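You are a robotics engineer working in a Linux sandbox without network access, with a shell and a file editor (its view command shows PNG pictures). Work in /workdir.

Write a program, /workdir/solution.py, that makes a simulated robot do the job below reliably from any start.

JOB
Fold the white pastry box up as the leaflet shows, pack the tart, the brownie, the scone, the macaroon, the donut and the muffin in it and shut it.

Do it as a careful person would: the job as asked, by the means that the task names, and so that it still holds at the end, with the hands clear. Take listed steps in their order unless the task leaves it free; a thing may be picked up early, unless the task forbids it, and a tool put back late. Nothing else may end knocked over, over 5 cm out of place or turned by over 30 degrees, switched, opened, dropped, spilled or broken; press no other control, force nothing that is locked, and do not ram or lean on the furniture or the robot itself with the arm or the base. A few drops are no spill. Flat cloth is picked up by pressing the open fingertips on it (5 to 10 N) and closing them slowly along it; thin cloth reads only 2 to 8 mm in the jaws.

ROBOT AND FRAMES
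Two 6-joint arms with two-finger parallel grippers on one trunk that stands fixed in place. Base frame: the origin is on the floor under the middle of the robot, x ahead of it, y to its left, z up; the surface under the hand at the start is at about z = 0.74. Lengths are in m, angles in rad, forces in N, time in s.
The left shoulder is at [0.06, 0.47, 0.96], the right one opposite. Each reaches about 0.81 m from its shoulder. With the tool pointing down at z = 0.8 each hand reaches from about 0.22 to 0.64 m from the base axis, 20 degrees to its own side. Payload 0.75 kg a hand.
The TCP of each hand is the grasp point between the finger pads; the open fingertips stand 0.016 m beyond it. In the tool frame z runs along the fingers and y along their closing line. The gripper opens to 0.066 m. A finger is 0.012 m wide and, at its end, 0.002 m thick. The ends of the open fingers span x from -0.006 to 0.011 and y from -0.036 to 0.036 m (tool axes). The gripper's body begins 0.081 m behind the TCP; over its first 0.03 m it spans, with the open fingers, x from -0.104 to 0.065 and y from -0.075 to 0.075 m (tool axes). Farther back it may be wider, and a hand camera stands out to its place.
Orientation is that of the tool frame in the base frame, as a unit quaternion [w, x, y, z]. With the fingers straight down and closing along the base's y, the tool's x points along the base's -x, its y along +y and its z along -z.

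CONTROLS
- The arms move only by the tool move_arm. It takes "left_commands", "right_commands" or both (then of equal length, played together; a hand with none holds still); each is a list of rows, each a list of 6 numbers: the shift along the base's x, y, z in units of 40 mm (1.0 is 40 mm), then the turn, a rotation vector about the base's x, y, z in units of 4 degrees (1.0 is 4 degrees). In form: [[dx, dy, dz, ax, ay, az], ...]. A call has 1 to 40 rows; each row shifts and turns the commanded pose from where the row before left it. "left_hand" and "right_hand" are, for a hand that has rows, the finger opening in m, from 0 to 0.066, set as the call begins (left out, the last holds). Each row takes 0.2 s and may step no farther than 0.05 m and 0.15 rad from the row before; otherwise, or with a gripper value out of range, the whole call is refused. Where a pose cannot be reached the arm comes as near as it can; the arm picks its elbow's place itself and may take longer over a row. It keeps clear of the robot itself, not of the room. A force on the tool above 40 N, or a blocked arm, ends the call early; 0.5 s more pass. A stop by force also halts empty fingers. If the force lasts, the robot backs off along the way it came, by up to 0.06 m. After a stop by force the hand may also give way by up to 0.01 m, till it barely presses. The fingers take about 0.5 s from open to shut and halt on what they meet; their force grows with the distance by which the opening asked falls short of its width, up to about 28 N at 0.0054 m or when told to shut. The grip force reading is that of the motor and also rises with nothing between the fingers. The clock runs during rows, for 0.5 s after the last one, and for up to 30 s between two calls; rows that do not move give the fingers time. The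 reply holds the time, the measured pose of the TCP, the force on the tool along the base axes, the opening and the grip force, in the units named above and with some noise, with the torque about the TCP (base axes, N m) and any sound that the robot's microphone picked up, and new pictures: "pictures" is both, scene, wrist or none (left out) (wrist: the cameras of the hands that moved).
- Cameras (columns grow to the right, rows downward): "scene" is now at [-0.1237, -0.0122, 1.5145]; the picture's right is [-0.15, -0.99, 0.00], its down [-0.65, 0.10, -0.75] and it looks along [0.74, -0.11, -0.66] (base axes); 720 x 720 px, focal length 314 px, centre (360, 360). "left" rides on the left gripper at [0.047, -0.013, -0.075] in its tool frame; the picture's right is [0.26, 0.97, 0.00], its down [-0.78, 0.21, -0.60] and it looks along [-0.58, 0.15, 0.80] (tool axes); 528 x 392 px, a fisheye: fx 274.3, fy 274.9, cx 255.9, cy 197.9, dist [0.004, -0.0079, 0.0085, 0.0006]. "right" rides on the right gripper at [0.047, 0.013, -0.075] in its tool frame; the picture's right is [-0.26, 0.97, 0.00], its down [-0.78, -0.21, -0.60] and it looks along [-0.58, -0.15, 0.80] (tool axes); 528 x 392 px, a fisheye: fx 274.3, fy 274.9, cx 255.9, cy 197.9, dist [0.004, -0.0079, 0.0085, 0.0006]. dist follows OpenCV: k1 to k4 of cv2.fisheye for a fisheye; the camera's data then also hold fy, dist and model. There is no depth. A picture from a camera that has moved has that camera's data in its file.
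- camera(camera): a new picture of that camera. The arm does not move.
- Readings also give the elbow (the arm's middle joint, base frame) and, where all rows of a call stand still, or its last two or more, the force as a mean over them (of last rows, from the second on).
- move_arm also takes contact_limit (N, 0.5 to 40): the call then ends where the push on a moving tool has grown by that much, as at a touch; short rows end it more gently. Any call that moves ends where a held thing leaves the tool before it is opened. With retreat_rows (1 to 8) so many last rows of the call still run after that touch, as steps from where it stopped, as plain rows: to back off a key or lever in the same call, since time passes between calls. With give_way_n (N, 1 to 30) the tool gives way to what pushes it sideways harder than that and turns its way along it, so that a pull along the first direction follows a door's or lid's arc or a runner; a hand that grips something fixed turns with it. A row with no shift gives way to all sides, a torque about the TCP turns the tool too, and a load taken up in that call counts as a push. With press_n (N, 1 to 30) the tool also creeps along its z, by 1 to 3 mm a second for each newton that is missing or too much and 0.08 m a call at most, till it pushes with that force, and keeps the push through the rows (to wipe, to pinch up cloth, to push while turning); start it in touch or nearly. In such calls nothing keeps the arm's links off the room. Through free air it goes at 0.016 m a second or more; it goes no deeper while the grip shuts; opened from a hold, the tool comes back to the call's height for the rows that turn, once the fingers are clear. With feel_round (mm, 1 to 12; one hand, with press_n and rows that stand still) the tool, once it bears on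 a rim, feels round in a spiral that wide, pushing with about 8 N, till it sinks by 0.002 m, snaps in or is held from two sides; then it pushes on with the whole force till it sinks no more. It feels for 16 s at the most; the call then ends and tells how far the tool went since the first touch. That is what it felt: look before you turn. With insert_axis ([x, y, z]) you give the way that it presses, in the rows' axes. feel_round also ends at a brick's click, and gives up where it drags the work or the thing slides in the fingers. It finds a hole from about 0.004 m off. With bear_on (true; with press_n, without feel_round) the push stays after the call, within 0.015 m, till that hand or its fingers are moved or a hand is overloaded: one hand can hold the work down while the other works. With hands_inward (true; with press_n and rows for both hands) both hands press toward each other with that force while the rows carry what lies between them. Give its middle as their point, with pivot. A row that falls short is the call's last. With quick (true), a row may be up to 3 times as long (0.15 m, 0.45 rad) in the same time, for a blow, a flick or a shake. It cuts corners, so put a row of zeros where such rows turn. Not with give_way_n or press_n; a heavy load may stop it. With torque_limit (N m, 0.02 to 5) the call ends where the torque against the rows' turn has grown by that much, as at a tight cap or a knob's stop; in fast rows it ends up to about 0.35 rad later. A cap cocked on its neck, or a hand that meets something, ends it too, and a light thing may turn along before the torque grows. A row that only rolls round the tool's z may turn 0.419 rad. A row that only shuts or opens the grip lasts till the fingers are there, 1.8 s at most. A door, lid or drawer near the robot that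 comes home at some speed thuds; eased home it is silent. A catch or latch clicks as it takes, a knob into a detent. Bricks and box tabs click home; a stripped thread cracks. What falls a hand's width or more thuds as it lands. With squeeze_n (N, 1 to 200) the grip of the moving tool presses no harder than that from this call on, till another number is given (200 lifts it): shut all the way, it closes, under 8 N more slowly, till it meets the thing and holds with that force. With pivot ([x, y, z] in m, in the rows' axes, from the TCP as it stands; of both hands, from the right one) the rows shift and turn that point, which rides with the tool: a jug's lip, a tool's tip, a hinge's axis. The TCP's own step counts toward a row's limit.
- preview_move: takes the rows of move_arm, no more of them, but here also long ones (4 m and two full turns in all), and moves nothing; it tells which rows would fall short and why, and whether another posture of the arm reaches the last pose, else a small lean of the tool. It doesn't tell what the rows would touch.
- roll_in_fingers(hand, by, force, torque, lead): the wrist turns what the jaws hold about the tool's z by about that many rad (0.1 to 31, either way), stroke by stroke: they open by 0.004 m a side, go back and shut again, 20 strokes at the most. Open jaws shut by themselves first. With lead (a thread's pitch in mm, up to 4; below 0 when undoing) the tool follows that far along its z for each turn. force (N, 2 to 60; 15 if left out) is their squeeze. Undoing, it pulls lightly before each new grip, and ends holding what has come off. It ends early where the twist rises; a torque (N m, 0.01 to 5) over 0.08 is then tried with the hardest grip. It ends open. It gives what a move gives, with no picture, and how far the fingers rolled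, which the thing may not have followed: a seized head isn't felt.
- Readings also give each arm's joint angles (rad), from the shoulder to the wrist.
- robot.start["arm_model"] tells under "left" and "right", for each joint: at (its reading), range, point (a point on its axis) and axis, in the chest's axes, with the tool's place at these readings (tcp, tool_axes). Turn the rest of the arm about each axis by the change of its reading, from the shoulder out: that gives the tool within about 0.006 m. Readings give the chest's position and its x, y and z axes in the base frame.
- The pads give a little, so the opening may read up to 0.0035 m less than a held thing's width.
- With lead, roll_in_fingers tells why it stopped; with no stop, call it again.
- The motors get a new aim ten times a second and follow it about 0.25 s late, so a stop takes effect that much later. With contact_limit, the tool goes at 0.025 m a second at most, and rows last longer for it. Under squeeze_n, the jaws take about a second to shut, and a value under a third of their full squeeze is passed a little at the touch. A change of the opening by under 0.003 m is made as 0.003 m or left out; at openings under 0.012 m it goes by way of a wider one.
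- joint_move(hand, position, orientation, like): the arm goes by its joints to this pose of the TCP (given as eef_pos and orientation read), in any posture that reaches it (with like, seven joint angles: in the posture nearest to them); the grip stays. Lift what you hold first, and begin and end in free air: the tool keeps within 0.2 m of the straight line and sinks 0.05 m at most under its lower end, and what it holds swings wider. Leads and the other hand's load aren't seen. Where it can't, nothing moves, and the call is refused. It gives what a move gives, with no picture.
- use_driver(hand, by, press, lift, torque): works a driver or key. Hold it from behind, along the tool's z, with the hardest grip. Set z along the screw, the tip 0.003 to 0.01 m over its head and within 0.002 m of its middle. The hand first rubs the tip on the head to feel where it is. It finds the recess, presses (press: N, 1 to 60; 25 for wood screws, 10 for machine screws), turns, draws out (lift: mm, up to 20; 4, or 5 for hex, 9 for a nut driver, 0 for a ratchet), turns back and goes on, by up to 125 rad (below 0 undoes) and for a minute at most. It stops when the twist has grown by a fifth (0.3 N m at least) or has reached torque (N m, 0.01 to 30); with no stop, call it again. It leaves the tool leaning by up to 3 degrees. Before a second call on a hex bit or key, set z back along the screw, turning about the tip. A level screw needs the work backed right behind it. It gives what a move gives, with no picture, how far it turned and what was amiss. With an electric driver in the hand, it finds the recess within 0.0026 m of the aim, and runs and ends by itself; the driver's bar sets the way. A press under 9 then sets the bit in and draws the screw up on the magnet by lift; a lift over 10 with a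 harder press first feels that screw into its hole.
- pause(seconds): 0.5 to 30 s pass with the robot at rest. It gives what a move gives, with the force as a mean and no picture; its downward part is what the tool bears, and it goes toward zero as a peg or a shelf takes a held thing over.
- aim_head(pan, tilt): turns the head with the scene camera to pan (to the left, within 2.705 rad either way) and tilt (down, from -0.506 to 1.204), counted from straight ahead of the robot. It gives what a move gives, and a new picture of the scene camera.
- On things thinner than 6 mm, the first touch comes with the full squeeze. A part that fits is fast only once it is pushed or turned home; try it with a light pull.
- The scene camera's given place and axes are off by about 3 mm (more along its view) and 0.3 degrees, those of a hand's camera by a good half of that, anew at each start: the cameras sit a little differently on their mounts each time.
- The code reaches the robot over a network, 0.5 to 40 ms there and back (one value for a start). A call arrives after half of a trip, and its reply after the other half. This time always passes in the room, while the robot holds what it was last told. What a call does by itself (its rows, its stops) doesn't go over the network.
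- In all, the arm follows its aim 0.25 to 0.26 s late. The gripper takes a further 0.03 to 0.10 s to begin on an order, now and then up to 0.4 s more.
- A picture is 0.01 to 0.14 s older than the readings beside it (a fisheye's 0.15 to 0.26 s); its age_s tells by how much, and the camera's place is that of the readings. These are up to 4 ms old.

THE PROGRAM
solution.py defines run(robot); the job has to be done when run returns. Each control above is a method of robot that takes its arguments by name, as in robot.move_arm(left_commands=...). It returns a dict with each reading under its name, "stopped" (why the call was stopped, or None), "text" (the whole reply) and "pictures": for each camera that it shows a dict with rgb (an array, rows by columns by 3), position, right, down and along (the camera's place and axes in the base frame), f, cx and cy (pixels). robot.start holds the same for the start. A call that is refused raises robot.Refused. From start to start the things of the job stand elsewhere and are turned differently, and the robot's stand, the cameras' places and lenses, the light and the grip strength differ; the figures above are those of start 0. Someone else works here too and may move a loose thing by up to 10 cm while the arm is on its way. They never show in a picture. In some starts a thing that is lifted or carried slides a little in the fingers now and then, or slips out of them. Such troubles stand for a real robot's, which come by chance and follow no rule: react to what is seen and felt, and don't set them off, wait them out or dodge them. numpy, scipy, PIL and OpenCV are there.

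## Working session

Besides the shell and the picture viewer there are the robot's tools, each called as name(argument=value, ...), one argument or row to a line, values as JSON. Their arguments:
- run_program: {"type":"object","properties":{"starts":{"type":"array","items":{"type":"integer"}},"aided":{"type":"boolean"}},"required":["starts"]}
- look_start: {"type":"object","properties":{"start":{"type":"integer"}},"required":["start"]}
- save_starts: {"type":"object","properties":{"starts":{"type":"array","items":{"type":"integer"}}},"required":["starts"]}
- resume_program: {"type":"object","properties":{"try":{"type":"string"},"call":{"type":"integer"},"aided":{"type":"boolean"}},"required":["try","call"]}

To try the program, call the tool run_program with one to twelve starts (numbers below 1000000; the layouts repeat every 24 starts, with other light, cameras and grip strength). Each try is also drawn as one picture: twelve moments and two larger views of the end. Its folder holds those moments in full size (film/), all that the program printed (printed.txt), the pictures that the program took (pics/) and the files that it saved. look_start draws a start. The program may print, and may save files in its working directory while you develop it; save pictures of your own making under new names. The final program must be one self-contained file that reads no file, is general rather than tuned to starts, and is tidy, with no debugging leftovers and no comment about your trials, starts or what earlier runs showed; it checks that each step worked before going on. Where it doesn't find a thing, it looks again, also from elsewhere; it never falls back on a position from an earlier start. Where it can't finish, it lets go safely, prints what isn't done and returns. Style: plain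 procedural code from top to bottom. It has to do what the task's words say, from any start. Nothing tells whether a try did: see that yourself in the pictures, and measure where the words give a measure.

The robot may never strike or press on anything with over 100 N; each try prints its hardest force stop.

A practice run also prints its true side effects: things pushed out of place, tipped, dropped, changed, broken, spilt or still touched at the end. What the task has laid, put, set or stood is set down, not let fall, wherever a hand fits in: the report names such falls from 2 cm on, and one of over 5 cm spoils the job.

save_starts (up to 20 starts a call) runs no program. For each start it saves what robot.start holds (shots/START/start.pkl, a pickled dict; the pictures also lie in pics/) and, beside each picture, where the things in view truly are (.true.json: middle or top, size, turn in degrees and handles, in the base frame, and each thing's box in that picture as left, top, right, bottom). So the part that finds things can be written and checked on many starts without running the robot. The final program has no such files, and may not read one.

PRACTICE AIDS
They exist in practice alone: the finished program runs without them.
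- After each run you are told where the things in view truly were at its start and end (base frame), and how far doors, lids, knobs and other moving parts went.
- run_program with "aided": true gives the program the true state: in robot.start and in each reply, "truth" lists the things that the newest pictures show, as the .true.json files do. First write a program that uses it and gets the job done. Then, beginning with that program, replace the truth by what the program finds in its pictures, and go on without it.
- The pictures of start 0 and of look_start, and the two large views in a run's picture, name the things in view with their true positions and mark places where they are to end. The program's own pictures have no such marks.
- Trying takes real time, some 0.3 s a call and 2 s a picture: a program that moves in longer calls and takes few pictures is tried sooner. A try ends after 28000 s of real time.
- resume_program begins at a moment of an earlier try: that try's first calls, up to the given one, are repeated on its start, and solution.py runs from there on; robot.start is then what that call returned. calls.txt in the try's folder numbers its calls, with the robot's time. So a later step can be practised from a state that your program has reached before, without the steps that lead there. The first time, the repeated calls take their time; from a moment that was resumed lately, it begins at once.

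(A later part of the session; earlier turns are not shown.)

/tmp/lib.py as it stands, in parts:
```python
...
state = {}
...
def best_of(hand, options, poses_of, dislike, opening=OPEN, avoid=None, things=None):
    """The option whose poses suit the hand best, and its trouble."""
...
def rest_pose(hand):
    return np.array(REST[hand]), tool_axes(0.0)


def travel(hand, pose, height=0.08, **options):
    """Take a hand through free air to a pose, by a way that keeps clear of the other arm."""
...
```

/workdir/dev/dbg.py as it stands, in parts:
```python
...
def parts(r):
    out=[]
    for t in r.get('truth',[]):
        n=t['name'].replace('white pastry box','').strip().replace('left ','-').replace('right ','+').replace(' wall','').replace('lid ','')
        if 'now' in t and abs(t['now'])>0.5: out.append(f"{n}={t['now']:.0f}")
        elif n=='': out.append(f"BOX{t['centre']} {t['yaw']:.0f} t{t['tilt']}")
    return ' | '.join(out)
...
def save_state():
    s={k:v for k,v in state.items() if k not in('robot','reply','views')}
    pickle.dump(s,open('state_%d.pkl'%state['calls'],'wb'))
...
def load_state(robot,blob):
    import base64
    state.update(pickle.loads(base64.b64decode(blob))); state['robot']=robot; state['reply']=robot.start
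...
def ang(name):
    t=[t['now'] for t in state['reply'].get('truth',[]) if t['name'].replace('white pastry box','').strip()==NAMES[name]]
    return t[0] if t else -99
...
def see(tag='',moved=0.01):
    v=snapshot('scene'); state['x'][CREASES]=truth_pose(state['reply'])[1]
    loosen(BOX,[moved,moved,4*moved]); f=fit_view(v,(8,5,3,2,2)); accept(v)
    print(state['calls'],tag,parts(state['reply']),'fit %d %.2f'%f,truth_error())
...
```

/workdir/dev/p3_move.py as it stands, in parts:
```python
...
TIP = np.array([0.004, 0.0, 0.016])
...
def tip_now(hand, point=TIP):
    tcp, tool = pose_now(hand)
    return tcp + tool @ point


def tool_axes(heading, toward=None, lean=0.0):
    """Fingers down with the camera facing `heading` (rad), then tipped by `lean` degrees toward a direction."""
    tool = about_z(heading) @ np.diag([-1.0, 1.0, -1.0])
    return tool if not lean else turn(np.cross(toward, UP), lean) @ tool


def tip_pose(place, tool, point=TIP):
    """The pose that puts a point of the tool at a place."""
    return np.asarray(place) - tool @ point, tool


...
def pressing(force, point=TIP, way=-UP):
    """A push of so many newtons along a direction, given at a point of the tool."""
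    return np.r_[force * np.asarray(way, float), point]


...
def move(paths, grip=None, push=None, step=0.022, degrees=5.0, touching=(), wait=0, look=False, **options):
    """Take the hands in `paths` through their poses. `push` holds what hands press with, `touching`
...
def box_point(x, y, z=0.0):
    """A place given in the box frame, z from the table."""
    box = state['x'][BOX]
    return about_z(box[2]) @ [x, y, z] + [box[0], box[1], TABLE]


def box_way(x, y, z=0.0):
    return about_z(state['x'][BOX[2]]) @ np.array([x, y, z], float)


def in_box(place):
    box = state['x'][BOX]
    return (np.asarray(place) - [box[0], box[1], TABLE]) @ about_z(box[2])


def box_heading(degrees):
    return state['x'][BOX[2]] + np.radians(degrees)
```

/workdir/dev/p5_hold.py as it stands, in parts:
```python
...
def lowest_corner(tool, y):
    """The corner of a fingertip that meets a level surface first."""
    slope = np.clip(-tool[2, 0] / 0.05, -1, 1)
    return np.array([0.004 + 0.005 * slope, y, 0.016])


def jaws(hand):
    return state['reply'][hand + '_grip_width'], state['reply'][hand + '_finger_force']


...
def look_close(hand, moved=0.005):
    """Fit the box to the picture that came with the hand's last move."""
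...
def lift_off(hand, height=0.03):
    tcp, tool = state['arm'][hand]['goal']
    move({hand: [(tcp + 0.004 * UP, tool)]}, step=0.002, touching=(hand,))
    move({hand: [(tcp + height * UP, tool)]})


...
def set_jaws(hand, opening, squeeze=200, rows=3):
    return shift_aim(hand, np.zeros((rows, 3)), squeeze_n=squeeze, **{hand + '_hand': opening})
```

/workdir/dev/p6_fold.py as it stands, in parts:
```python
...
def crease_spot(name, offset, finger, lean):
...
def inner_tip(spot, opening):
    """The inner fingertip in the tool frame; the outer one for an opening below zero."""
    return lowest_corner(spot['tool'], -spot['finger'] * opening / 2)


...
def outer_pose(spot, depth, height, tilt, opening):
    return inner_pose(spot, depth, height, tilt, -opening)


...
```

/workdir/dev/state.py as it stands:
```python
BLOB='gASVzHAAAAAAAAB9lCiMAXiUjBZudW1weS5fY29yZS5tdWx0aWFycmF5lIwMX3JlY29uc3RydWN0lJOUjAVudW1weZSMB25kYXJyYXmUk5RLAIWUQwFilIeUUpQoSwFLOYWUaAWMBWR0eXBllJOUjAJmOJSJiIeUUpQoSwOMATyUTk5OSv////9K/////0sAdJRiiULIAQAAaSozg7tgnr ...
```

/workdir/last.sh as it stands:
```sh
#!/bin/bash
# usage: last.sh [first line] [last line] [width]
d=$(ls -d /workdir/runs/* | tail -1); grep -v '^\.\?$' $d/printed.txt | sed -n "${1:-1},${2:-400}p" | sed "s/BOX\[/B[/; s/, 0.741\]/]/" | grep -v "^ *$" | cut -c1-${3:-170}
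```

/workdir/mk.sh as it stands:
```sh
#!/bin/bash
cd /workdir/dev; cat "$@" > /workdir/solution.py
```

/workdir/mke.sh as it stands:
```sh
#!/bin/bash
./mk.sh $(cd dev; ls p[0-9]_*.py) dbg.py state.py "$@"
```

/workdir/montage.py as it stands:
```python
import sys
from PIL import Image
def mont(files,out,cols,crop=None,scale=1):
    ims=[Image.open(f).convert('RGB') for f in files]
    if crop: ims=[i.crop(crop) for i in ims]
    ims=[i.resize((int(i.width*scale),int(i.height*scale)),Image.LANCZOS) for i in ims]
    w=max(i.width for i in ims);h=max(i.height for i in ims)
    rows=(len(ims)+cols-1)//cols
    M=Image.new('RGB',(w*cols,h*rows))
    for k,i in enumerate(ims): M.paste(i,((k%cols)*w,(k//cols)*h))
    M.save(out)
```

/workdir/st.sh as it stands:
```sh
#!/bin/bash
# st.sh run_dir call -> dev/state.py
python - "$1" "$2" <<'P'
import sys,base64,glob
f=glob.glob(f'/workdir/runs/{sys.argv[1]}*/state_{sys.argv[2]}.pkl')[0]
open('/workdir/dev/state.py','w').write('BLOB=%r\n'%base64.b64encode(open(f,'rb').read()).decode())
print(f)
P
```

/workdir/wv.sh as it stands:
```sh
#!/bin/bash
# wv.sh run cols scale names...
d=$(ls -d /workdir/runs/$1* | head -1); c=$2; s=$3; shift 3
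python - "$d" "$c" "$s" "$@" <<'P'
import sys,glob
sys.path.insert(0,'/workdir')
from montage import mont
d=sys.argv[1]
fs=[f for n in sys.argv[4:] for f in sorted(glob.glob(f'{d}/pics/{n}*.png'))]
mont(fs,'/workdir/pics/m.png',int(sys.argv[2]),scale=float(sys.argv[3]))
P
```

```bash
cd /workdir; ./st.sh 053 248; cat > dev/e18.py <<'E'
def run(robot):
    load_state(robot,BLOB)
    spot = crease_spot('front', -0.012, 1, -30)
    def show(): print(in_box(tip_now('right',low))*1000,jaws('right'),state['reply']['right_ft_force'],parts(state['reply']))
    move({'right':[outer_pose(spot,-0.022,0.075,-3,0.05)]},step=0.01,look=True)
    def pose(h,hd,lean):
        tool=tool_axes(box_heading(hd),box_way(0,1),lean); return tip_pose(box_point(0,-0.102,h),tool,lowest_corner(tool,0)*[0,1,1]+[0.004,0,0])
    option,trouble=best_of('right',product((90,-90),(0,5,10,15,20)),lambda *o:[pose(0.055,*o)],lambda hd,lean:(lean/30)**2,0.0)
    print(option,trouble); low=TIP
    move({'right':[pose(0.075,*option)]},grip={'right':0.0},squeeze_n=200,look=True); look_close('right')
    move({'right':[pose(0.058,*option)]},step=0.006,look=True); show()
    for f in (5,10,16,22,28):
        move({'right':[pose(0.054,*option)]},push={'right':pressing(f)},wait=4,look=True); show()
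    print(state['reply']['text'], state['reply'].keys())
    move({'right':[pose(0.08,*option)]},step=0.006,look=True); show()
    print(state['sounds']); see(); save_state()
    print(' '*3500)
E
./mke.sh e18.py
```

```text
/workdir/runs/053_start5/state_248.pkl
```

resume_program(
  try="053_start5",
  call=248,
  aided=true,
)

```text
start 5: the program ran to its end; ended at 450 s after 10 calls; force stops 0; side effects: none; picture: runs/054_start5/film.png
truly, at the start (base frame, m): white pastry box middle [0.415, 0.226, 0.741], turned -4.0 degrees; tart middle [0.314, -0.241, 0.751], turned -155.0 degrees; white pastry box inside top [0.415, 0.227, 0.742], turned -4.0 degrees; brownie middle [0.333, -0.323, 0.751], turned -35.0 degrees; scone middle [0.337, -0.135, 0.753], turned -80.0 degrees; macaroon middle [0.547, -0.065, 0.754], turned -7.0 degrees; donut middle [0.428, -0.306, 0.75], turned 150.0 degrees; muffin middle [0.493, -0.182, 0.755], turned 65.0 degrees; white pastry box left front ear middle [0.28, 0.103, 0.741], turned to -0.0 degrees (shut 90.0, open 0.0); white pastry box front wall middle [0.406, 0.095, 0.741], turned to -0.0 degrees (shut 90.0, open 0.0); white pastry box wall top middle [0.405, 0.067, 0.741], turned to -0.0 degrees (shut 90.0, open 0.0); white pastry box inner wall middle [0.403, 0.039, 0.741], turned to -0.0 degrees (shut 90.0, open 0.0); white pastry box left side middle [0.288, 0.234, 0.741], turned to 0.0 degrees (shut 90.0, open 0.0); white pastry box right front ear middle [0.533, 0.086, 0.741], turned to -0.0 degrees (shut 90.0, open 0.0); white pastry box right side middle [0.542, 0.217, 0.741], turned to 0.0 degrees (shut 90.0, open 0.0); white pastry box left back ear middle [0.298, 0.364, 0.741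], turned to 0.0 degrees (shut 90.0, open 0.0)
truly, at the end (base frame, m): white pastry box middle [0.418, 0.147, 0.741], turned -5.0 degrees; tart middle [0.314, -0.241, 0.751], turned -155.0 degrees; white pastry box inside top [0.418, 0.148, 0.742], turned -5.0 degrees; brownie middle [0.333, -0.323, 0.751], turned -35.0 degrees; scone middle [0.337, -0.135, 0.753], turned -80.0 degrees; macaroon middle [0.547, -0.065, 0.754], turned -7.0 degrees; donut middle [0.428, -0.306, 0.75], turned 150.0 degrees; muffin middle [0.493, -0.182, 0.755], turned 65.0 degrees; white pastry box wall top middle [0.408, 0.045, 0.794], turned to 73.5 degrees (shut 90.0, open 0.0); white pastry box inner wall middle [0.409, 0.048, 0.769], turned to 105.2 degrees (shut 90.0, open 0.0); white pastry box front wall middle [0.408, 0.043, 0.767], turned to 89.6 degrees (shut 90.0, open 0.0); white pastry box back wall middle [0.43, 0.277, 0.741], turned to -0.0 degrees (shut 90.0, open 0.0); white pastry box left back ear middle [0.354, 0.262, 0.767], turned to 77.9 degrees (shut 90.0, open 0.0); white pastry box left side middle [0.317, 0.156, 0.767], turned to 90.4 degrees (shut 90.0, open 0.0); white pastry box right back ear middle [0.5, 0.248, 0.766], turned to 78.1 degrees (shut 90.0, open 0.0); white pastry box right side middle [0.518, 0.138, 0.767], turned to 91.4 degrees (shut 90.0, open 0.0)
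truly, parts that move: white pastry box left front ear turns from 90 (shut) to 0 (open) degrees: -0 at the start, -0 to -0 on the way, -0 at the end; white pastry box front wall turns from 90 (shut) to 0 (open) degrees: -0 at the start, -0 to 89.7 on the way, 89.6 at the end; white pastry box wall top turns from 90 (shut) to 0 (open) degrees: -0 at the start, -0 to 99.6 on the way, 73.5 at the end; white pastry box inner wall turns from 90 (shut) to 0 (open) degrees: -0 at the start, -0 to 105.2 on the way, 105.2 at the end; white pastry box left side turns from 90 (shut) to 0 (open) degrees: 0 at the start, 0 to 90.4 on the way, 90.4 at the end; white pastry box right front ear turns from 90 (shut) to 0 (open) degrees: -0 at the start, -0 to -0 on the way, -0 at the end; white pastry box right side turns from 90 (shut) to 0 (open) degrees: 0 at the start, 0 to 91.4 on the way, 91.4 at the end; white pastry box left back ear turns from 90 (shut) to 0 (open) degrees: 0 at the start, 0 to 78 on the way, 77.9 at the end
```

```bash
cd /workdir && ./last.sh 1 60 220
```

```text
(-90, 20) 0.5949773240476665
  !! 250 ['right hand out of reach, approached as far as the arm can: row 13 (row 13: joint 6 at its end (1 is at the shoulder); short by 0.006 m and 0.07 rad)']
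   look 53 0.93 step [-0.8  1.6  4.9] vs truth [-1.1  8.1 15.8]
  !! 251 ['right hand out of reach, approached as far as the arm can: row 1 (row 1: joint 6 at its end (1 is at the shoulder); short by 0.01 m and 0.087 rad)']
[  -1.6 -101.6   78.7] (0.0, 24.0) [-3.8, -6.7, 1.6] B[0.418, 0.147] -5 t0 | wall top=74 | inner=105 | front=90 | -back ear=78 | -side=90 | +back ear=78 | +side=91
  !! 252 ['right hand out of reach, approached as far as the arm can: row 1 (row 1: joint 6 at its end (1 is at the shoulder); short by 0.013 m and 0.087 rad)']
[  -1.  -101.6   77.8] (0.0, 23.5) [-1.3, -1.9, 2.0] B[0.418, 0.147] -5 t0 | wall top=74 | inner=105 | front=90 | -back ear=78 | -side=90 | +back ear=78 | +side=91
  !! 253 ['right hand out of reach, approached as far as the arm can: row 1 (row 1: joint 6 at its end (1 is at the shoulder); short by 0.015 m and 0.087 rad)']
[  -1.3 -102.1   75.2] (0.0, 24.3) [-1.5, -2.3, 2.9] B[0.418, 0.147] -5 t0 | wall top=74 | inner=105 | front=90 | -back ear=78 | -side=90 | +back ear=78 | +side=91
  !! 254 ['right hand out of reach, approached as far as the arm can: row 1 (row 1: joint 6 at its end (1 is at the shoulder); short by 0.017 m and 0.087 rad)']
[  -3.4 -103.    70.6] (0.0, 23.9) [-3.9, -6.5, 1.9] B[0.418, 0.147] -5 t0 | wall top=74 | inner=105 | front=90 | -back ear=78 | -side=90 | +back ear=78 | +side=91
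  !! 255 ['right hand out of reach, approached as far as the arm can: row 1 (row 1: joint 6 at its end (1 is at the shoulder); short by 0.019 m and 0.087 rad)']
[  -4.  -102.6   70.1] (0.0, 24.3) [-1.8, -2.1, 3.7] B[0.418, 0.147] -5 t0 | wall top=74 | inner=105 | front=90 | -back ear=78 | -side=90 | +back ear=78 | +side=91
  !! 256 ['right hand out of reach, approached as far as the arm can: row 1 (row 1: joint 6 at its end (1 is at the shoulder); short by 0.021 m and 0.087 rad)']
[  -4.3 -102.7   68.8] (0.0, 23.8) [1.2, 2.7, 3.9] B[0.418, 0.147] -5 t0 | wall top=74 | inner=105 | front=90 | -back ear=78 | -side=90 | +back ear=78 | +side=91
time_s: 449.5
left_eef_pos: [0.4349, 0.1918, 0.7709]
left_orientation: [0.279, 0.579, 0.729, -0.237]
left_ft_force: [-0.4, 0.1, 0.3]
left_torque: [-0.08, 0.03, 0.01]
left_grip_width: 0.0659
left_finger_force: 0.0
left_joint angles: [0.394, 0.607, 0.0, 1.981, 1.459, 0.606, -2.236]
left_elbow: [0.2632, 0.3851, 1.1721]
right_eef_pos: [0.3993, 0.0385, 0.8183]
right_orientation: [-0.043, 0.851, 0.484, 0.198]
right_ft_force: [1.2, 2.7, 3.9]
right_torque: [-0.2, 0.12, -0.06]
right_grip_width: 0.0
right_finger_force: 23.8
right_joint angles: [1.019, 0.819, 0.0, 1.162, -0.164, 0.773, -3.061]
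right_elbow: [0.1959, -0.2491, 1.1208]
right hand out of reach, approached as far as the arm can: row 1 (row 1: joint 6 at its end (1 is at the shoulder); short by 0.021 m and 0.087 rad)
right joints allow a turn about the tool's z of: [6.109, 0.0]
chest position: [0.0, 0.0, 0.9601]
chest axes: [[1.0, 0.0, 0.0], [0.0, 1.0, 0.0], [0.0, 0.0, 1.0]]
head pan, tilt: [0.082, 1.096]
stops so far: 4, the hardest at 40 N dict_keys(['stopped', 'text', 'time_s', 'left_eef_pos', 'left_orientation', 'left_ft_force', 'left_torque', 'left_grip_width', 'left_finger_force', 'left_joint angles', 'left_elbow', 
  !! 257 ['right hand out of reach, approached as far as the arm can: row 1 (row 1: joint 6 at its end (1 is at the shoulder); short by 0.008 m and 0.087 rad)']
[  -4.9 -103.1   65.9] (0.0, 24.1) [-1.5, -3.6, 1.6] B[0.418, 0.147] -5 t0 | wall top=74 | inner=105 | front=90 | -back ear=78 | -side=90 | +back ear=78 | +side=91
258  B[0.418, 0.147] -5 t0 | wall top=74 | inner=105 | front=90 | -back ear=78 | -side=90 | +back ear=78 | +side=91 fit 222 0.93 [-0.8  6.3 10.2]
```

```bash
cd /workdir && python - <<'P'
s=open('dev/e18.py').read()
s=s.replace("move({'right':[pose(0.075,*option)]},grip={'right':0.0},squeeze_n=200,look=True)","travel('right',pose(0.075,*option),grip={'right':0.0},squeeze_n=200,look=True)")
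s=s.replace("    print(state['reply']['text'], state['reply'].keys())\n","")
open('dev/e18.py','w').write(s)
P
./mke.sh e18.py
```

```text
(no output)
```

resume_program(
  try="053_start5",
  call=248,
  aided=true,
)

```text
start 5: the program ran to its end; ended at 469 s after 11 calls; force stops 0; side effects: tart box is still touched; picture: runs/055_start5/film.png
truly, at the start (base frame, m): white pastry box middle [0.415, 0.226, 0.741], turned -4.0 degrees; tart middle [0.314, -0.241, 0.751], turned -155.0 degrees; white pastry box inside top [0.415, 0.227, 0.742], turned -4.0 degrees; brownie middle [0.333, -0.323, 0.751], turned -35.0 degrees; scone middle [0.337, -0.135, 0.753], turned -80.0 degrees; macaroon middle [0.547, -0.065, 0.754], turned -7.0 degrees; donut middle [0.428, -0.306, 0.75], turned 150.0 degrees; muffin middle [0.493, -0.182, 0.755], turned 65.0 degrees; white pastry box left front ear middle [0.28, 0.103, 0.741], turned to -0.0 degrees (shut 90.0, open 0.0); white pastry box front wall middle [0.406, 0.095, 0.741], turned to -0.0 degrees (shut 90.0, open 0.0); white pastry box wall top middle [0.405, 0.067, 0.741], turned to -0.0 degrees (shut 90.0, open 0.0); white pastry box inner wall middle [0.403, 0.039, 0.741], turned to -0.0 degrees (shut 90.0, open 0.0); white pastry box left side middle [0.288, 0.234, 0.741], turned to 0.0 degrees (shut 90.0, open 0.0); white pastry box right front ear middle [0.533, 0.086, 0.741], turned to -0.0 degrees (shut 90.0, open 0.0); white pastry box right side middle [0.542, 0.217, 0.741], turned to 0.0 degrees (shut 90.0, open 0.0); white pastry box left back ear middle [0.298, 0.364, 0.741], turned to 0.0 degrees (shut 90.0, open 0.0)
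truly, at the end (base frame, m): white pastry box middle [0.418, 0.148, 0.741], turned -5.0 degrees; tart middle [0.314, -0.241, 0.751], turned -155.0 degrees; white pastry box inside top [0.418, 0.15, 0.742], turned -5.0 degrees; brownie middle [0.333, -0.323, 0.751], turned -35.0 degrees; scone middle [0.337, -0.135, 0.753], turned -80.0 degrees; macaroon middle [0.547, -0.065, 0.754], turned -7.0 degrees; donut middle [0.428, -0.306, 0.75], turned 150.0 degrees; muffin middle [0.493, -0.182, 0.755], turned 65.0 degrees; white pastry box wall top middle [0.409, 0.046, 0.794], turned to 73.3 degrees (shut 90.0, open 0.0); white pastry box inner wall middle [0.409, 0.049, 0.769], turned to 105.1 degrees (shut 90.0, open 0.0); white pastry box front wall middle [0.409, 0.044, 0.767], turned to 89.6 degrees (shut 90.0, open 0.0); white pastry box back wall middle [0.43, 0.279, 0.741], turned to 0.0 degrees (shut 90.0, open 0.0); white pastry box left side middle [0.318, 0.157, 0.767], turned to 90.4 degrees (shut 90.0, open 0.0); white pastry box left back ear middle [0.354, 0.263, 0.767], turned to 77.9 degrees (shut 90.0, open 0.0); white pastry box right back ear middle [0.501, 0.249, 0.766], turned to 78.1 degrees (shut 90.0, open 0.0); white pastry box right side middle [0.518, 0.14, 0.767], turned to 91.4 degrees (shut 90.0, open 0.0)
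truly, parts that move: white pastry box left front ear turns from 90 (shut) to 0 (open) degrees: -0 at the start, -0 to -0 on the way, -0 at the end; white pastry box front wall turns from 90 (shut) to 0 (open) degrees: -0 at the start, -0 to 90.4 on the way, 89.6 at the end; white pastry box wall top turns from 90 (shut) to 0 (open) degrees: -0 at the start, -0 to 73.5 on the way, 73.3 at the end; white pastry box inner wall turns from 90 (shut) to 0 (open) degrees: -0 at the start, -0 to 106.3 on the way, 105.1 at the end; white pastry box left side turns from 90 (shut) to 0 (open) degrees: 0 at the start, 0 to 90.4 on the way, 90.4 at the end; white pastry box right front ear turns from 90 (shut) to 0 (open) degrees: -0 at the start, -0 to -0 on the way, -0 at the end; white pastry box right side turns from 90 (shut) to 0 (open) degrees: 0 at the start, 0 to 91.4 on the way, 91.4 at the end; white pastry box left back ear turns from 90 (shut) to 0 (open) degrees: 0 at the start, 0 to 77.9 on the way, 77.9 at the end
```

```bash
cd /workdir && ./last.sh 1 60 150
```

```text
(-90, 20) 0.5949773240476665
   look 70 0.99 step [-0.5  1.   0.7] vs truth [-0.8  7.6 11.5]
[   0.4 -103.1   55.1] (0.0, 24.1) [-4.0, -4.1, 4.3] B[0.418, 0.148] -5 t0 | wall top=73 | inner=105 | front=90 | -back ear=78 | -side=90 | +back ear=
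[   1.4 -100.6   55.5] (0.0, 24.2) [0.9, 1.9, 11.0] B[0.418, 0.149] -5 t0 | wall top=72 | inner=106 | front=90 | -side=90 | -back ear=78 | +back ear=7
[   1.4 -101.3   55.7] (0.0, 24.3) [-4.8, -7.6, 9.1] B[0.418, 0.149] -5 t0 | wall top=73 | inner=105 | front=90 | -side=90 | -back ear=78 | +back ear=
[   1.4 -101.5   55.7] (0.0, 23.9) [1.2, 1.3, 14.2] B[0.418, 0.149] -5 t0 | wall top=73 | inner=105 | front=90 | -side=90 | -back ear=78 | +back ear=7
[   1.4 -101.5   55.7] (0.0, 23.7) [7.0, 8.6, 23.0] B[0.418, 0.149] -5 t0 | wall top=73 | inner=105 | front=90 | -side=90 | -back ear=78 | +back ear=7
[   1.5 -101.7   55.9] (0.0, 24.0) [3.2, 2.0, 28.3] B[0.418, 0.148] -5 t0 | wall top=73 | inner=105 | front=90 | -side=90 | -back ear=78 | +back ear=7
[  2.5 -99.8  84.3] (0.0, 24.4) [-0.9, -0.6, -5.0] B[0.418, 0.148] -5 t0 | wall top=73 | inner=105 | front=90 | -side=90 | -back ear=78 | +back ear=78
259  B[0.418, 0.148] -5 t0 | wall top=73 | inner=105 | front=90 | -side=90 | -back ear=78 | +back ear=78 | +side=91 fit 234 0.91 [-0.6  6.4  9.7]
```

```bash
cd /workdir; cat > dev/e18.py <<'E'
def run(robot):
    load_state(robot,BLOB)
    spot = crease_spot('front', -0.012, 1, -30)
    move({'right':[outer_pose(spot,-0.022,0.085,-3,0.05)]},step=0.01)
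    travel('right',rest_pose('right'),height=0.12)
    lift_off('left',0.06)
    for x in (0.0,0.04,-0.04):
        tool=tool_axes(box_heading(-90),box_way(0,-1),45)
        travel('left',tip_pose(box_point(x,-0.04,0.012),tool),height=0.07,look=True)
    print(' '*3500)
E
./mke.sh e18.py
```

```text
(no output)
```

resume_program(
  try="053_start5",
  call=248,
  aided=true,
)

```text
start 5: the program ran to its end; ended at 457 s after 7 calls; force stops 0; side effects: none; picture: runs/056_start5/film.png
truly, at the start (base frame, m): white pastry box middle [0.415, 0.226, 0.741], turned -4.0 degrees; tart middle [0.314, -0.241, 0.751], turned -155.0 degrees; white pastry box inside top [0.415, 0.227, 0.742], turned -4.0 degrees; brownie middle [0.333, -0.323, 0.751], turned -35.0 degrees; scone middle [0.337, -0.135, 0.753], turned -80.0 degrees; macaroon middle [0.547, -0.065, 0.754], turned -7.0 degrees; donut middle [0.428, -0.306, 0.75], turned 150.0 degrees; muffin middle [0.493, -0.182, 0.755], turned 65.0 degrees; white pastry box left front ear middle [0.28, 0.103, 0.741], turned to -0.0 degrees (shut 90.0, open 0.0); white pastry box front wall middle [0.406, 0.095, 0.741], turned to -0.0 degrees (shut 90.0, open 0.0); white pastry box wall top middle [0.405, 0.067, 0.741], turned to -0.0 degrees (shut 90.0, open 0.0); white pastry box inner wall middle [0.403, 0.039, 0.741], turned to -0.0 degrees (shut 90.0, open 0.0); white pastry box left side middle [0.288, 0.234, 0.741], turned to 0.0 degrees (shut 90.0, open 0.0); white pastry box right front ear middle [0.533, 0.086, 0.741], turned to -0.0 degrees (shut 90.0, open 0.0); white pastry box right side middle [0.542, 0.217, 0.741], turned to 0.0 degrees (shut 90.0, open 0.0); white pastry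 box left back ear middle [0.298, 0.364, 0.741], turned to 0.0 degrees (shut 90.0, open 0.0)
truly, at the end (base frame, m): white pastry box middle [0.415, 0.147, 0.741], turned -6.0 degrees; tart middle [0.314, -0.241, 0.751], turned -155.0 degrees; white pastry box inside top [0.415, 0.148, 0.742], turned -6.0 degrees; brownie middle [0.333, -0.323, 0.751], turned -35.0 degrees; scone middle [0.337, -0.135, 0.753], turned -80.0 degrees; macaroon middle [0.547, -0.065, 0.754], turned -7.0 degrees; donut middle [0.428, -0.306, 0.75], turned 150.0 degrees; muffin middle [0.493, -0.182, 0.755], turned 65.0 degrees; white pastry box left side middle [0.315, 0.157, 0.767], turned to 90.3 degrees (shut 90.0, open 0.0); white pastry box inner wall middle [0.405, 0.048, 0.769], turned to 105.2 degrees (shut 90.0, open 0.0); white pastry box front wall middle [0.405, 0.043, 0.767], turned to 89.6 degrees (shut 90.0, open 0.0); white pastry box wall top middle [0.405, 0.045, 0.794], turned to 73.5 degrees (shut 90.0, open 0.0); white pastry box right side middle [0.515, 0.137, 0.767], turned to 91.4 degrees (shut 90.0, open 0.0); white pastry box left back ear middle [0.352, 0.262, 0.767], turned to 77.9 degrees (shut 90.0, open 0.0); white pastry box back wall middle [0.428, 0.277, 0.741], turned to -0.0 degrees (shut 90.0, open 0.0); white pastry box right back ear middle [0.498, 0.248, 0.766], turned to 78.1 degrees (shut 90.0, open 0.0)
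truly, parts that move: white pastry box left front ear turns from 90 (shut) to 0 (open) degrees: -0 at the start, -0 to -0 on the way, -0 at the end; white pastry box front wall turns from 90 (shut) to 0 (open) degrees: -0 at the start, -0 to 89.6 on the way, 89.6 at the end; white pastry box wall top turns from 90 (shut) to 0 (open) degrees: -0 at the start, -0 to 73.5 on the way, 73.5 at the end; white pastry box inner wall turns from 90 (shut) to 0 (open) degrees: -0 at the start, -0 to 105.2 on the way, 105.2 at the end; white pastry box left side turns from 90 (shut) to 0 (open) degrees: 0 at the start, 0 to 90.4 on the way, 90.3 at the end; white pastry box right front ear turns from 90 (shut) to 0 (open) degrees: -0 at the start, -0 to 89.6 on the way, 89.6 at the end; white pastry box right side turns from 90 (shut) to 0 (open) degrees: 0 at the start, 0 to 91.4 on the way, 91.4 at the end; white pastry box left back ear turns from 90 (shut) to 0 (open) degrees: 0 at the start, 0 to 77.9 on the way, 77.9 at the end
```

```bash
cd /workdir && ./last.sh 1 60 150; d=$(ls -d runs/* | tail -1); ls $d/pics | grep png | tail -5
```

```text
300_scene.png
305_left.png
306_left.png
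307_left.png
```

```bash
cd /workdir && ./wv.sh 056 2 1.3 305 306 307
```

```text
(no output)
```

View /workdir/pics/m.png

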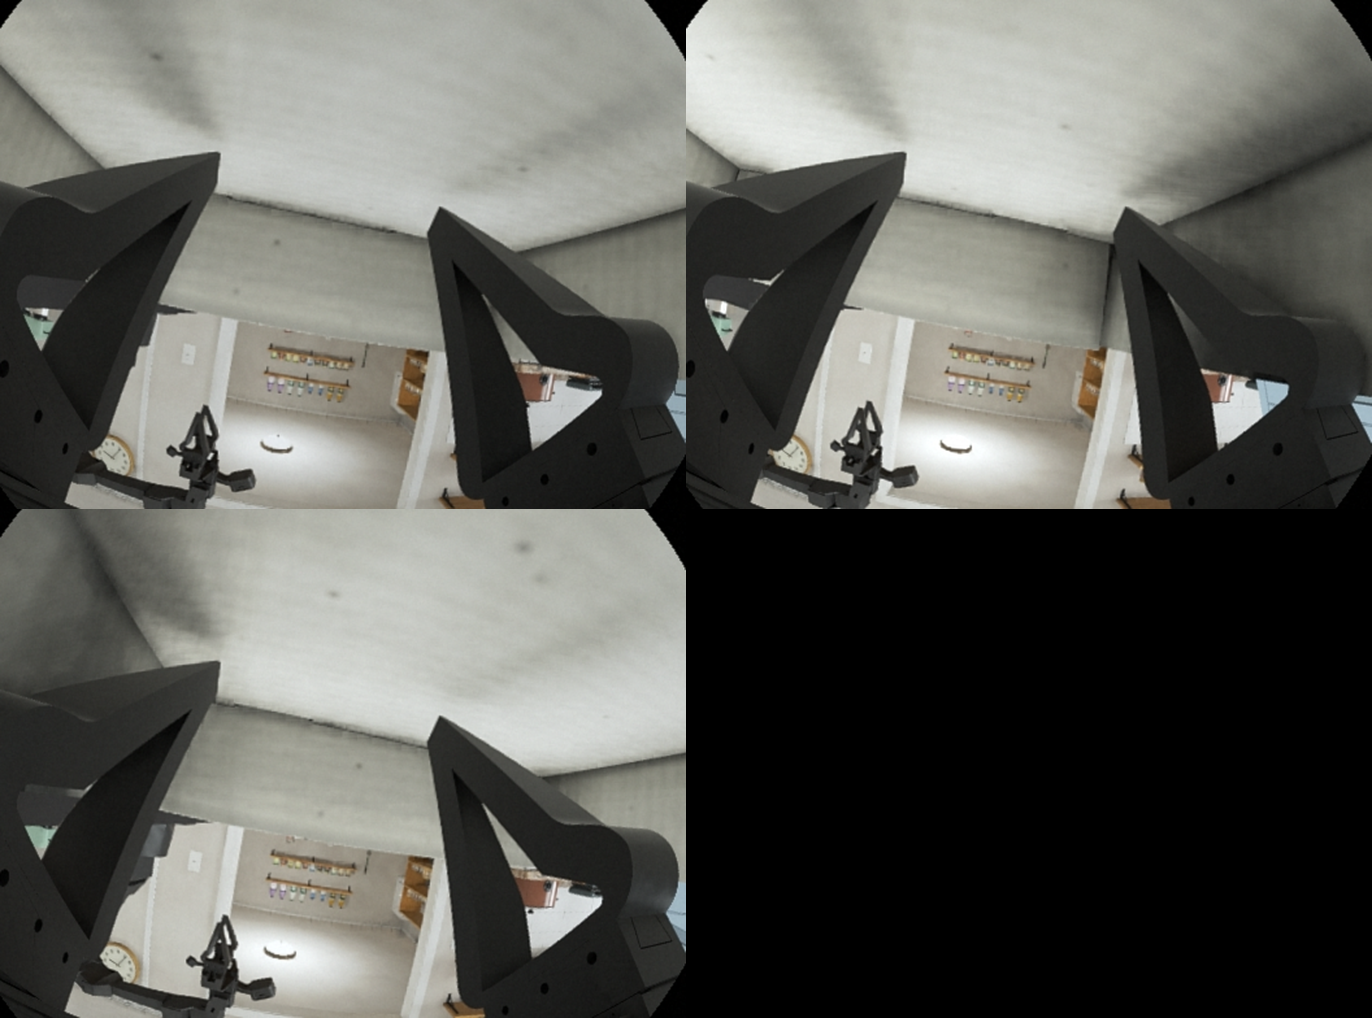

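```bash
cd /workdir && python - <<'P'
from PIL import Image
a=Image.open('runs/056_start5/pics/307_left.png').rotate(180).crop((190,195,370,255)).resize((1080,360),Image.BICUBIC)
b=Image.open('runs/056_start5/pics/306_left.png').rotate(180).crop((185,195,365,255)).resize((1080,360),Image.BICUBIC)
m=Image.new('RGB',(1080,720)); m.paste(a,(0,0)); m.paste(b,(0,360)); m.save('pics/m.png')
P
```

```text
(no output)
```

View /workdir/pics/m.png

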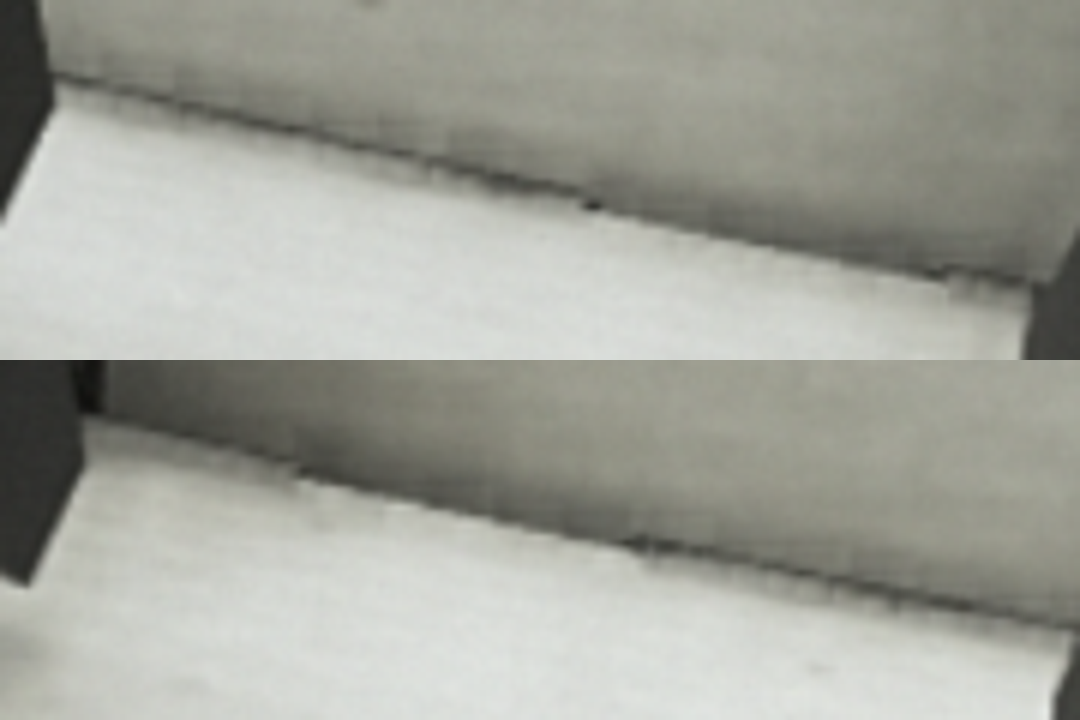

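```bash
cd /workdir && cat > dev/e18.py <<'E'
def run(robot):
    load_state(robot,BLOB)
    spot = crease_spot('front', -0.012, 1, -30)
    move({'right':[outer_pose(spot,-0.022,0.085,-3,0.05)]},step=0.01)
    travel('right',rest_pose('right'),height=0.12)
    lift_off('left',0.06)
    def show(): print(in_box(tip_now('left'))*1000,state['reply']['left_ft_force'],parts(state['reply']))
    def pose(h): return tip_pose(box_point(0,-0.102,h),tool_axes(box_heading(-90),box_way(0,-1),10))
    travel('left',pose(0.075),grip={'left':0.0},squeeze_n=200,look=True); look_close('left')
    move({'left':[pose(0.058)]},step=0.006,look=True); show()
    for f in (4,10,16,22,28):
        move({'left':[pose(0.054)]},push={'left':pressing(f)},wait=4,look=True); show()
    move({'left':[pose(0.08)]},step=0.006,look=True); show()
    print(state['sounds']); see(); save_state()
    print(' '*3500)
E
./mke.sh e18.py
```

```text
(no output)
```

resume_program(
  try="053_start5",
  call=248,
  aided=true,
)

```text
start 5: the program ran to its end; ended at 466 s after 13 calls; force stops 0; side effects: none; picture: runs/057_start5/film.png
truly, at the start (base frame, m): white pastry box middle [0.415, 0.226, 0.741], turned -4.0 degrees; tart middle [0.314, -0.241, 0.751], turned -155.0 degrees; white pastry box inside top [0.415, 0.227, 0.742], turned -4.0 degrees; brownie middle [0.333, -0.323, 0.751], turned -35.0 degrees; scone middle [0.337, -0.135, 0.753], turned -80.0 degrees; macaroon middle [0.547, -0.065, 0.754], turned -7.0 degrees; donut middle [0.428, -0.306, 0.75], turned 150.0 degrees; muffin middle [0.493, -0.182, 0.755], turned 65.0 degrees; white pastry box left front ear middle [0.28, 0.103, 0.741], turned to -0.0 degrees (shut 90.0, open 0.0); white pastry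 box front wall middle [0.406, 0.095, 0.741], turned to -0.0 degrees (shut 90.0, open 0.0); white pastry box wall top middle [0.405, 0.067, 0.741], turned to -0.0 degrees (shut 90.0, open 0.0); white pastry box inner wall middle [0.403, 0.039, 0.741], turned to -0.0 degrees (shut 90.0, open 0.0); white pastry box left side middle [0.288, 0.234, 0.741], turned to 0.0 degrees (shut 90.0, open 0.0); white pastry box right front ear middle [0.533, 0.086, 0.741], turned to -0.0 degrees (shut 90.0, open 0.0); white pastry box right side middle [0.542, 0.217, 0.741], turned to 0.0 degrees (shut 90.0, open 0.0); white pastry box left back ear middle [0.298, 0.364, 0.741], turned to 0.0 degrees (shut 90.0, open 0.0)
truly, at the end (base frame, m): white pastry box middle [0.416, 0.15, 0.741], turned -5.0 degrees; tart middle [0.314, -0.241, 0.751], turned -155.0 degrees; white pastry box inside top [0.416, 0.151, 0.742], turned -5.0 degrees; brownie middle [0.333, -0.323, 0.751], turned -35.0 degrees; scone middle [0.337, -0.135, 0.753], turned -80.0 degrees; macaroon middle [0.547, -0.065, 0.754], turned -7.0 degrees; donut middle [0.428, -0.306, 0.75], turned 150.0 degrees; muffin middle [0.493, -0.182, 0.755], turned 65.0 degrees; white pastry box inner wall middle [0.406, 0.04, 0.793], turned to 59.1 degrees (shut 90.0, open 0.0); white pastry box wall top middle [0.404, 0.014, 0.784], turned to 55.1 degrees (shut 90.0, open 0.0); white pastry box front wall middle [0.405, 0.029, 0.762], turned to 51.9 degrees (shut 90.0, open 0.0); white pastry box right front ear middle [0.478, 0.041, 0.766], turned to 88.9 degrees (shut 90.0, open 0.0); white pastry box left front ear middle [0.336, 0.053, 0.767], turned to 88.3 degrees (shut 90.0, open 0.0); white pastry box right side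 middle [0.516, 0.141, 0.767], turned to 91.4 degrees (shut 90.0, open 0.0); white pastry box left side middle [0.316, 0.159, 0.767], turned to 90.4 degrees (shut 90.0, open 0.0); white pastry box right back ear middle [0.499, 0.251, 0.766], turned to 78.1 degrees (shut 90.0, open 0.0)
truly, parts that move: white pastry box left front ear turns from 90 (shut) to 0 (open) degrees: -0 at the start, -0 to 88.3 on the way, 88.3 at the end; white pastry box front wall turns from 90 (shut) to 0 (open) degrees: -0 at the start, -0 to 90.5 on the way, 51.9 at the end; white pastry box wall top turns from 90 (shut) to 0 (open) degrees: -0 at the start, -0 to 73.8 on the way, 55.1 at the end; white pastry box inner wall turns from 90 (shut) to 0 (open) degrees: -0 at the start, -0 to 105.7 on the way, 59.1 at the end; white pastry box left side turns from 90 (shut) to 0 (open) degrees: 0 at the start, 0 to 90.4 on the way, 90.4 at the end; white pastry box right front ear turns from 90 (shut) to 0 (open) degrees: -0 at the start, -0 to 88.9 on the way, 88.9 at the end; white pastry box right side turns from 90 (shut) to 0 (open) degrees: 0 at the start, 0 to 91.4 on the way, 91.4 at the end; white pastry box left back ear turns from 90 (shut) to 0 (open) degrees: 0 at the start, 0 to 77.9 on the way, 77.8 at the end
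```

```bash
cd /workdir && ./last.sh 1 60 150
```

```text
   look 82 0.95 step [-0.9 -0.1  0.1] vs truth [-1.2  6.4 11. ]
[   2.3 -103.6   60.4] [1.5, -2.9, 3.6] B[0.418, 0.147] -5 t0 | wall top=73 | inner=105 | front=90 | +side=91 | -side=90 | +back ear=78 | -back ear=78
[   1.3 -103.8   56.5] [5.2, -5.5, 12.5] B[0.418, 0.147, 0.742] -5 t1 | wall top=74 | inner=105 | front=90 | +side=91 | -side=90 | +back ear=78 | -bac
[   1.3 -102.3   56.4] [1.7, -3.3, 11.3] B[0.418, 0.147] -5 t0 | wall top=73 | inner=106 | front=90 | +side=91 | -side=90 | +back ear=78 | -back ear=7
[   1.2 -102.    56.3] [5.9, -7.8, 13.9] B[0.418, 0.147] -5 t0 | wall top=73 | inner=106 | front=90 | +side=91 | -side=90 | +back ear=78 | -back ear=7
[   1.2 -101.9   56.2] [4.6, -7.1, 21.8] B[0.418, 0.147] -5 t0 | wall top=73 | inner=106 | front=90 | +side=91 | -side=90 | +back ear=78 | -back ear=7
[   1.4 -102.    56.2] [7.8, -10.6, 30.9] B[0.418, 0.147] -5 t0 | wall top=73 | inner=105 | front=90 | +side=91 | -side=90 | +back ear=78 | -back ear=
[   2.9 -101.7   82.9] [-0.6, 0.9, -5.9] B[0.416, 0.15] -5 t0 | inner=59 | wall top=55 | front=52 | +front ear=89 | -front ear=88 | +side=91 | -side=9
261  B[0.416, 0.15] -5 t0 | inner=59 | wall top=55 | front=52 | +front ear=89 | -front ear=88 | +side=91 | -side=90 | +back ear=78 fit 388 0.95 [-0.4 
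```

```bash
cd /workdir; ./st.sh 053 248; cat > dev/e18.py <<'E'
def fine():
    return ' '.join('%s=%.1f'%(n,ang(n)) for n in ('front','top','inner'))
def run(robot):
    load_state(robot,BLOB)
    spot = crease_spot('front', -0.012, 1, -30)
    def show(): print(in_box(tip_now('right',inner_tip(spot,-jaws('right')[0])))*1000,jaws('right'),state['reply']['right_ft_force'],fine())
    for n in (7,14,200):
        move({'right':[outer_pose(spot,-0.009,0.02,0,0.024)]},grip={'right':0.024},squeeze_n=200,step=0.004,look=True); look_close('right'); spot = crease_spot('front', -0.012, 1, -30)
        move({'right':[outer_pose(spot,-0.0012,0.02,0,0.007)]},grip={'right':0.0},squeeze_n=n,wait=7,touching=('right',),look=True); show()
        move({'right':[outer_pose(spot,-0.0012,0.008,0,0.007)]},push={'right':pressing(min(2*n,30))},step=0.002,wait=3,look=True); show()
        move({'right':[outer_pose(spot,-0.0012,in_box(tip_now('right'))[2]-0.003,0,0.007)]},wait=2,touching=('right',),look=True); show()
    set_jaws('right',0.03)
    print(state['sounds']); see(); save_state()
    print(' '*3500)
E
./mke.sh e18.py
```

```text
/workdir/runs/053_start5/state_248.pkl
```

resume_program(
  try="053_start5",
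  call=248,
  aided=true,
)

```text
start 5: the program ran to its end; ended at 461 s after 14 calls; force stops 0; side effects: tart box is still touched; picture: runs/058_start5/film.png
truly, at the start (base frame, m): white pastry box middle [0.415, 0.226, 0.741], turned -4.0 degrees; tart middle [0.314, -0.241, 0.751], turned -155.0 degrees; white pastry box inside top [0.415, 0.227, 0.742], turned -4.0 degrees; brownie middle [0.333, -0.323, 0.751], turned -35.0 degrees; scone middle [0.337, -0.135, 0.753], turned -80.0 degrees; macaroon middle [0.547, -0.065, 0.754], turned -7.0 degrees; donut middle [0.428, -0.306, 0.75], turned 150.0 degrees; muffin middle [0.493, -0.182, 0.755], turned 65.0 degrees; white pastry box left front ear middle [0.28, 0.103, 0.741], turned to -0.0 degrees (shut 90.0, open 0.0); white pastry box front wall middle [0.406, 0.095, 0.741], turned to -0.0 degrees (shut 90.0, open 0.0); white pastry box wall top middle [0.405, 0.067, 0.741], turned to -0.0 degrees (shut 90.0, open 0.0); white pastry box inner wall middle [0.403, 0.039, 0.741], turned to -0.0 degrees (shut 90.0, open 0.0); white pastry box left side middle [0.288, 0.234, 0.741], turned to 0.0 degrees (shut 90.0, open 0.0); white pastry box right front ear middle [0.533, 0.086, 0.741], turned to -0.0 degrees (shut 90.0, open 0.0); white pastry box right side middle [0.542, 0.217, 0.741], turned to 0.0 degrees (shut 90.0, open 0.0); white pastry box left back ear middle [0.298, 0.364, 0.741], turned to 0.0 degrees (shut 90.0, open 0.0)
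truly, at the end (base frame, m): white pastry box middle [0.42, 0.16, 0.741], turned -5.0 degrees; tart middle [0.314, -0.241, 0.751], turned -155.0 degrees; white pastry box inside top [0.42, 0.161, 0.742], turned -5.0 degrees; scone middle [0.337, -0.135, 0.753], turned -80.0 degrees; macaroon middle [0.547, -0.065, 0.754], turned -7.0 degrees; muffin middle [0.493, -0.182, 0.755], turned 65.0 degrees; white pastry box front wall middle [0.411, 0.056, 0.767], turned to 89.5 degrees (shut 90.0, open 0.0); white pastry box inner wall middle [0.411, 0.061, 0.768], turned to 91.1 degrees (shut 90.0, open 0.0); white pastry box wall top middle [0.411, 0.058, 0.793], turned to 88.1 degrees (shut 90.0, open 0.0); white pastry box left side middle [0.319, 0.169, 0.767], turned to 90.4 degrees (shut 90.0, open 0.0); white pastry box right side middle [0.52, 0.152, 0.767], turned to 90.8 degrees (shut 90.0, open 0.0); white pastry box left back ear middle [0.355, 0.274, 0.767], turned to 77.5 degrees (shut 90.0, open 0.0); white pastry box back wall middle [0.43, 0.29, 0.741], turned to -0.0 degrees (shut 90.0, open 0.0); white pastry box right back ear middle [0.502, 0.262, 0.766], turned to 77.7 degrees (shut 90.0, open 0.0); white pastry box lid middle [0.441, 0.417, 0.741], turned to -0.0 degrees (shut 90.0, open 0.0); white pastry box left lid wing middle [0.323, 0.431, 0.741], turned to 0.1 degrees (shut 90.0, open 0.0)
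truly, parts that move: white pastry box left front ear turns from 90 (shut) to 0 (open) degrees: -0 at the start, -0 to -0 on the way, -0 at the end; white pastry box front wall turns from 90 (shut) to 0 (open) degrees: -0 at the start, -0 to 90.4 on the way, 89.5 at the end; white pastry box wall top turns from 90 (shut) to 0 (open) degrees: -0 at the start, -0 to 88.7 on the way, 88.1 at the end; white pastry box inner wall turns from 90 (shut) to 0 (open) degrees: -0 at the start, -0 to 106.5 on the way, 91.1 at the end; white pastry box left side turns from 90 (shut) to 0 (open) degrees: 0 at the start, 0 to 90.4 on the way, 90.4 at the end; white pastry box right front ear turns from 90 (shut) to 0 (open) degrees: -0 at the start, -0 to -0 on the way, -0 at the end; white pastry box right side turns from 90 (shut) to 0 (open) degrees: 0 at the start, 0 to 91.4 on the way, 90.8 at the end; white pastry box left back ear turns from 90 (shut) to 0 (open) degrees: 0 at the start, 0 to 77.9 on the way, 77.5 at the end
```

```bash
cd /workdir && ./last.sh 1 60 150
```

```text
   look 20 0.87 step [2.2 6.8 3.7] vs truth [ 1.3  7.1 16.6]
[ -14.1 -105.3   17.3] (0.0059, 7.2) [-5.1, -9.5, 3.4] front=89.8 top=73.8 inner=106.5
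  !! 251 ['heard: click, click']
[ -14.6 -104.3    4.6] (0.0059, 7.6) [-2.7, -5.6, 11.1] front=89.6 top=88.2 inner=92.3
[ -13.3 -103.7    6.9] (0.0059, 7.8) [-5.9, -14.6, -3.7] front=89.5 top=88.2 inner=92.3
   look 36 0.92 step [-0.5  4.9  1.4] vs truth [ 0.2 11.8 13. ]
[ -12.1 -102.7   18.9] (0.0057, 15.7) [-5.7, -13.4, 2.7] front=90.0 top=88.1 inner=92.4
  !! 255 ['right hand out of reach, approached as far as the arm can: row 3 (row 3: joint 2 at its end (1 is at the shoulder); short by 0.019 m and 0.
[ -14.6 -105.4   10.4] (0.0057, 13.4) [2.5, 3.6, 18.2] front=89.5 top=88.2 inner=92.3
  !! 256 ['right hand out of reach, approached as far as the arm can: row 1 (row 1: joint 2 at its end (1 is at the shoulder); short by 0.006 m and 0.
[ -14.9 -105.7    8.2] (0.0062, 14.0) [9.0, 15.6, 17.6] front=89.5 top=88.2 inner=92.3
   look 4 1.00 step [0. 0. 0.] vs truth [ 0.9  6.7 19.6]
[ -19.  -116.1    3.5] (0.0054, 30.8) [6.6, 16.0, -2.8] front=90.4 top=88.6 inner=92.0
  !! 259 ['right hand out of reach, approached as far as the arm can: row 2 (row 2: joint 2 at its end (1 is at the shoulder); short by 0.029 m and 0.
[ -19.1 -116.4    3.8] (0.0054, 30.8) [-10.5, -20.8, 20.8] front=90.4 top=88.7 inner=91.9
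  !! 260 ['right hand out of reach, approached as far as the arm can: row 1 (row 1: joint 2 at its end (1 is at the shoulder); short by 0.01 m and 0.0
[ -16.6 -110.7    3.2] (0.0051, 30.9) [-2.2, 1.5, 23.4] front=90.3 top=88.7 inner=91.9
heard: click, click
262  B[0.42, 0.16] -5 t0 | front=90 | inner=91 | wall top=88 | -side=90 | +side=91 | -back ear=78 | +back ear=78 fit 232 0.95 [-0.3  6.1 13.9]
```

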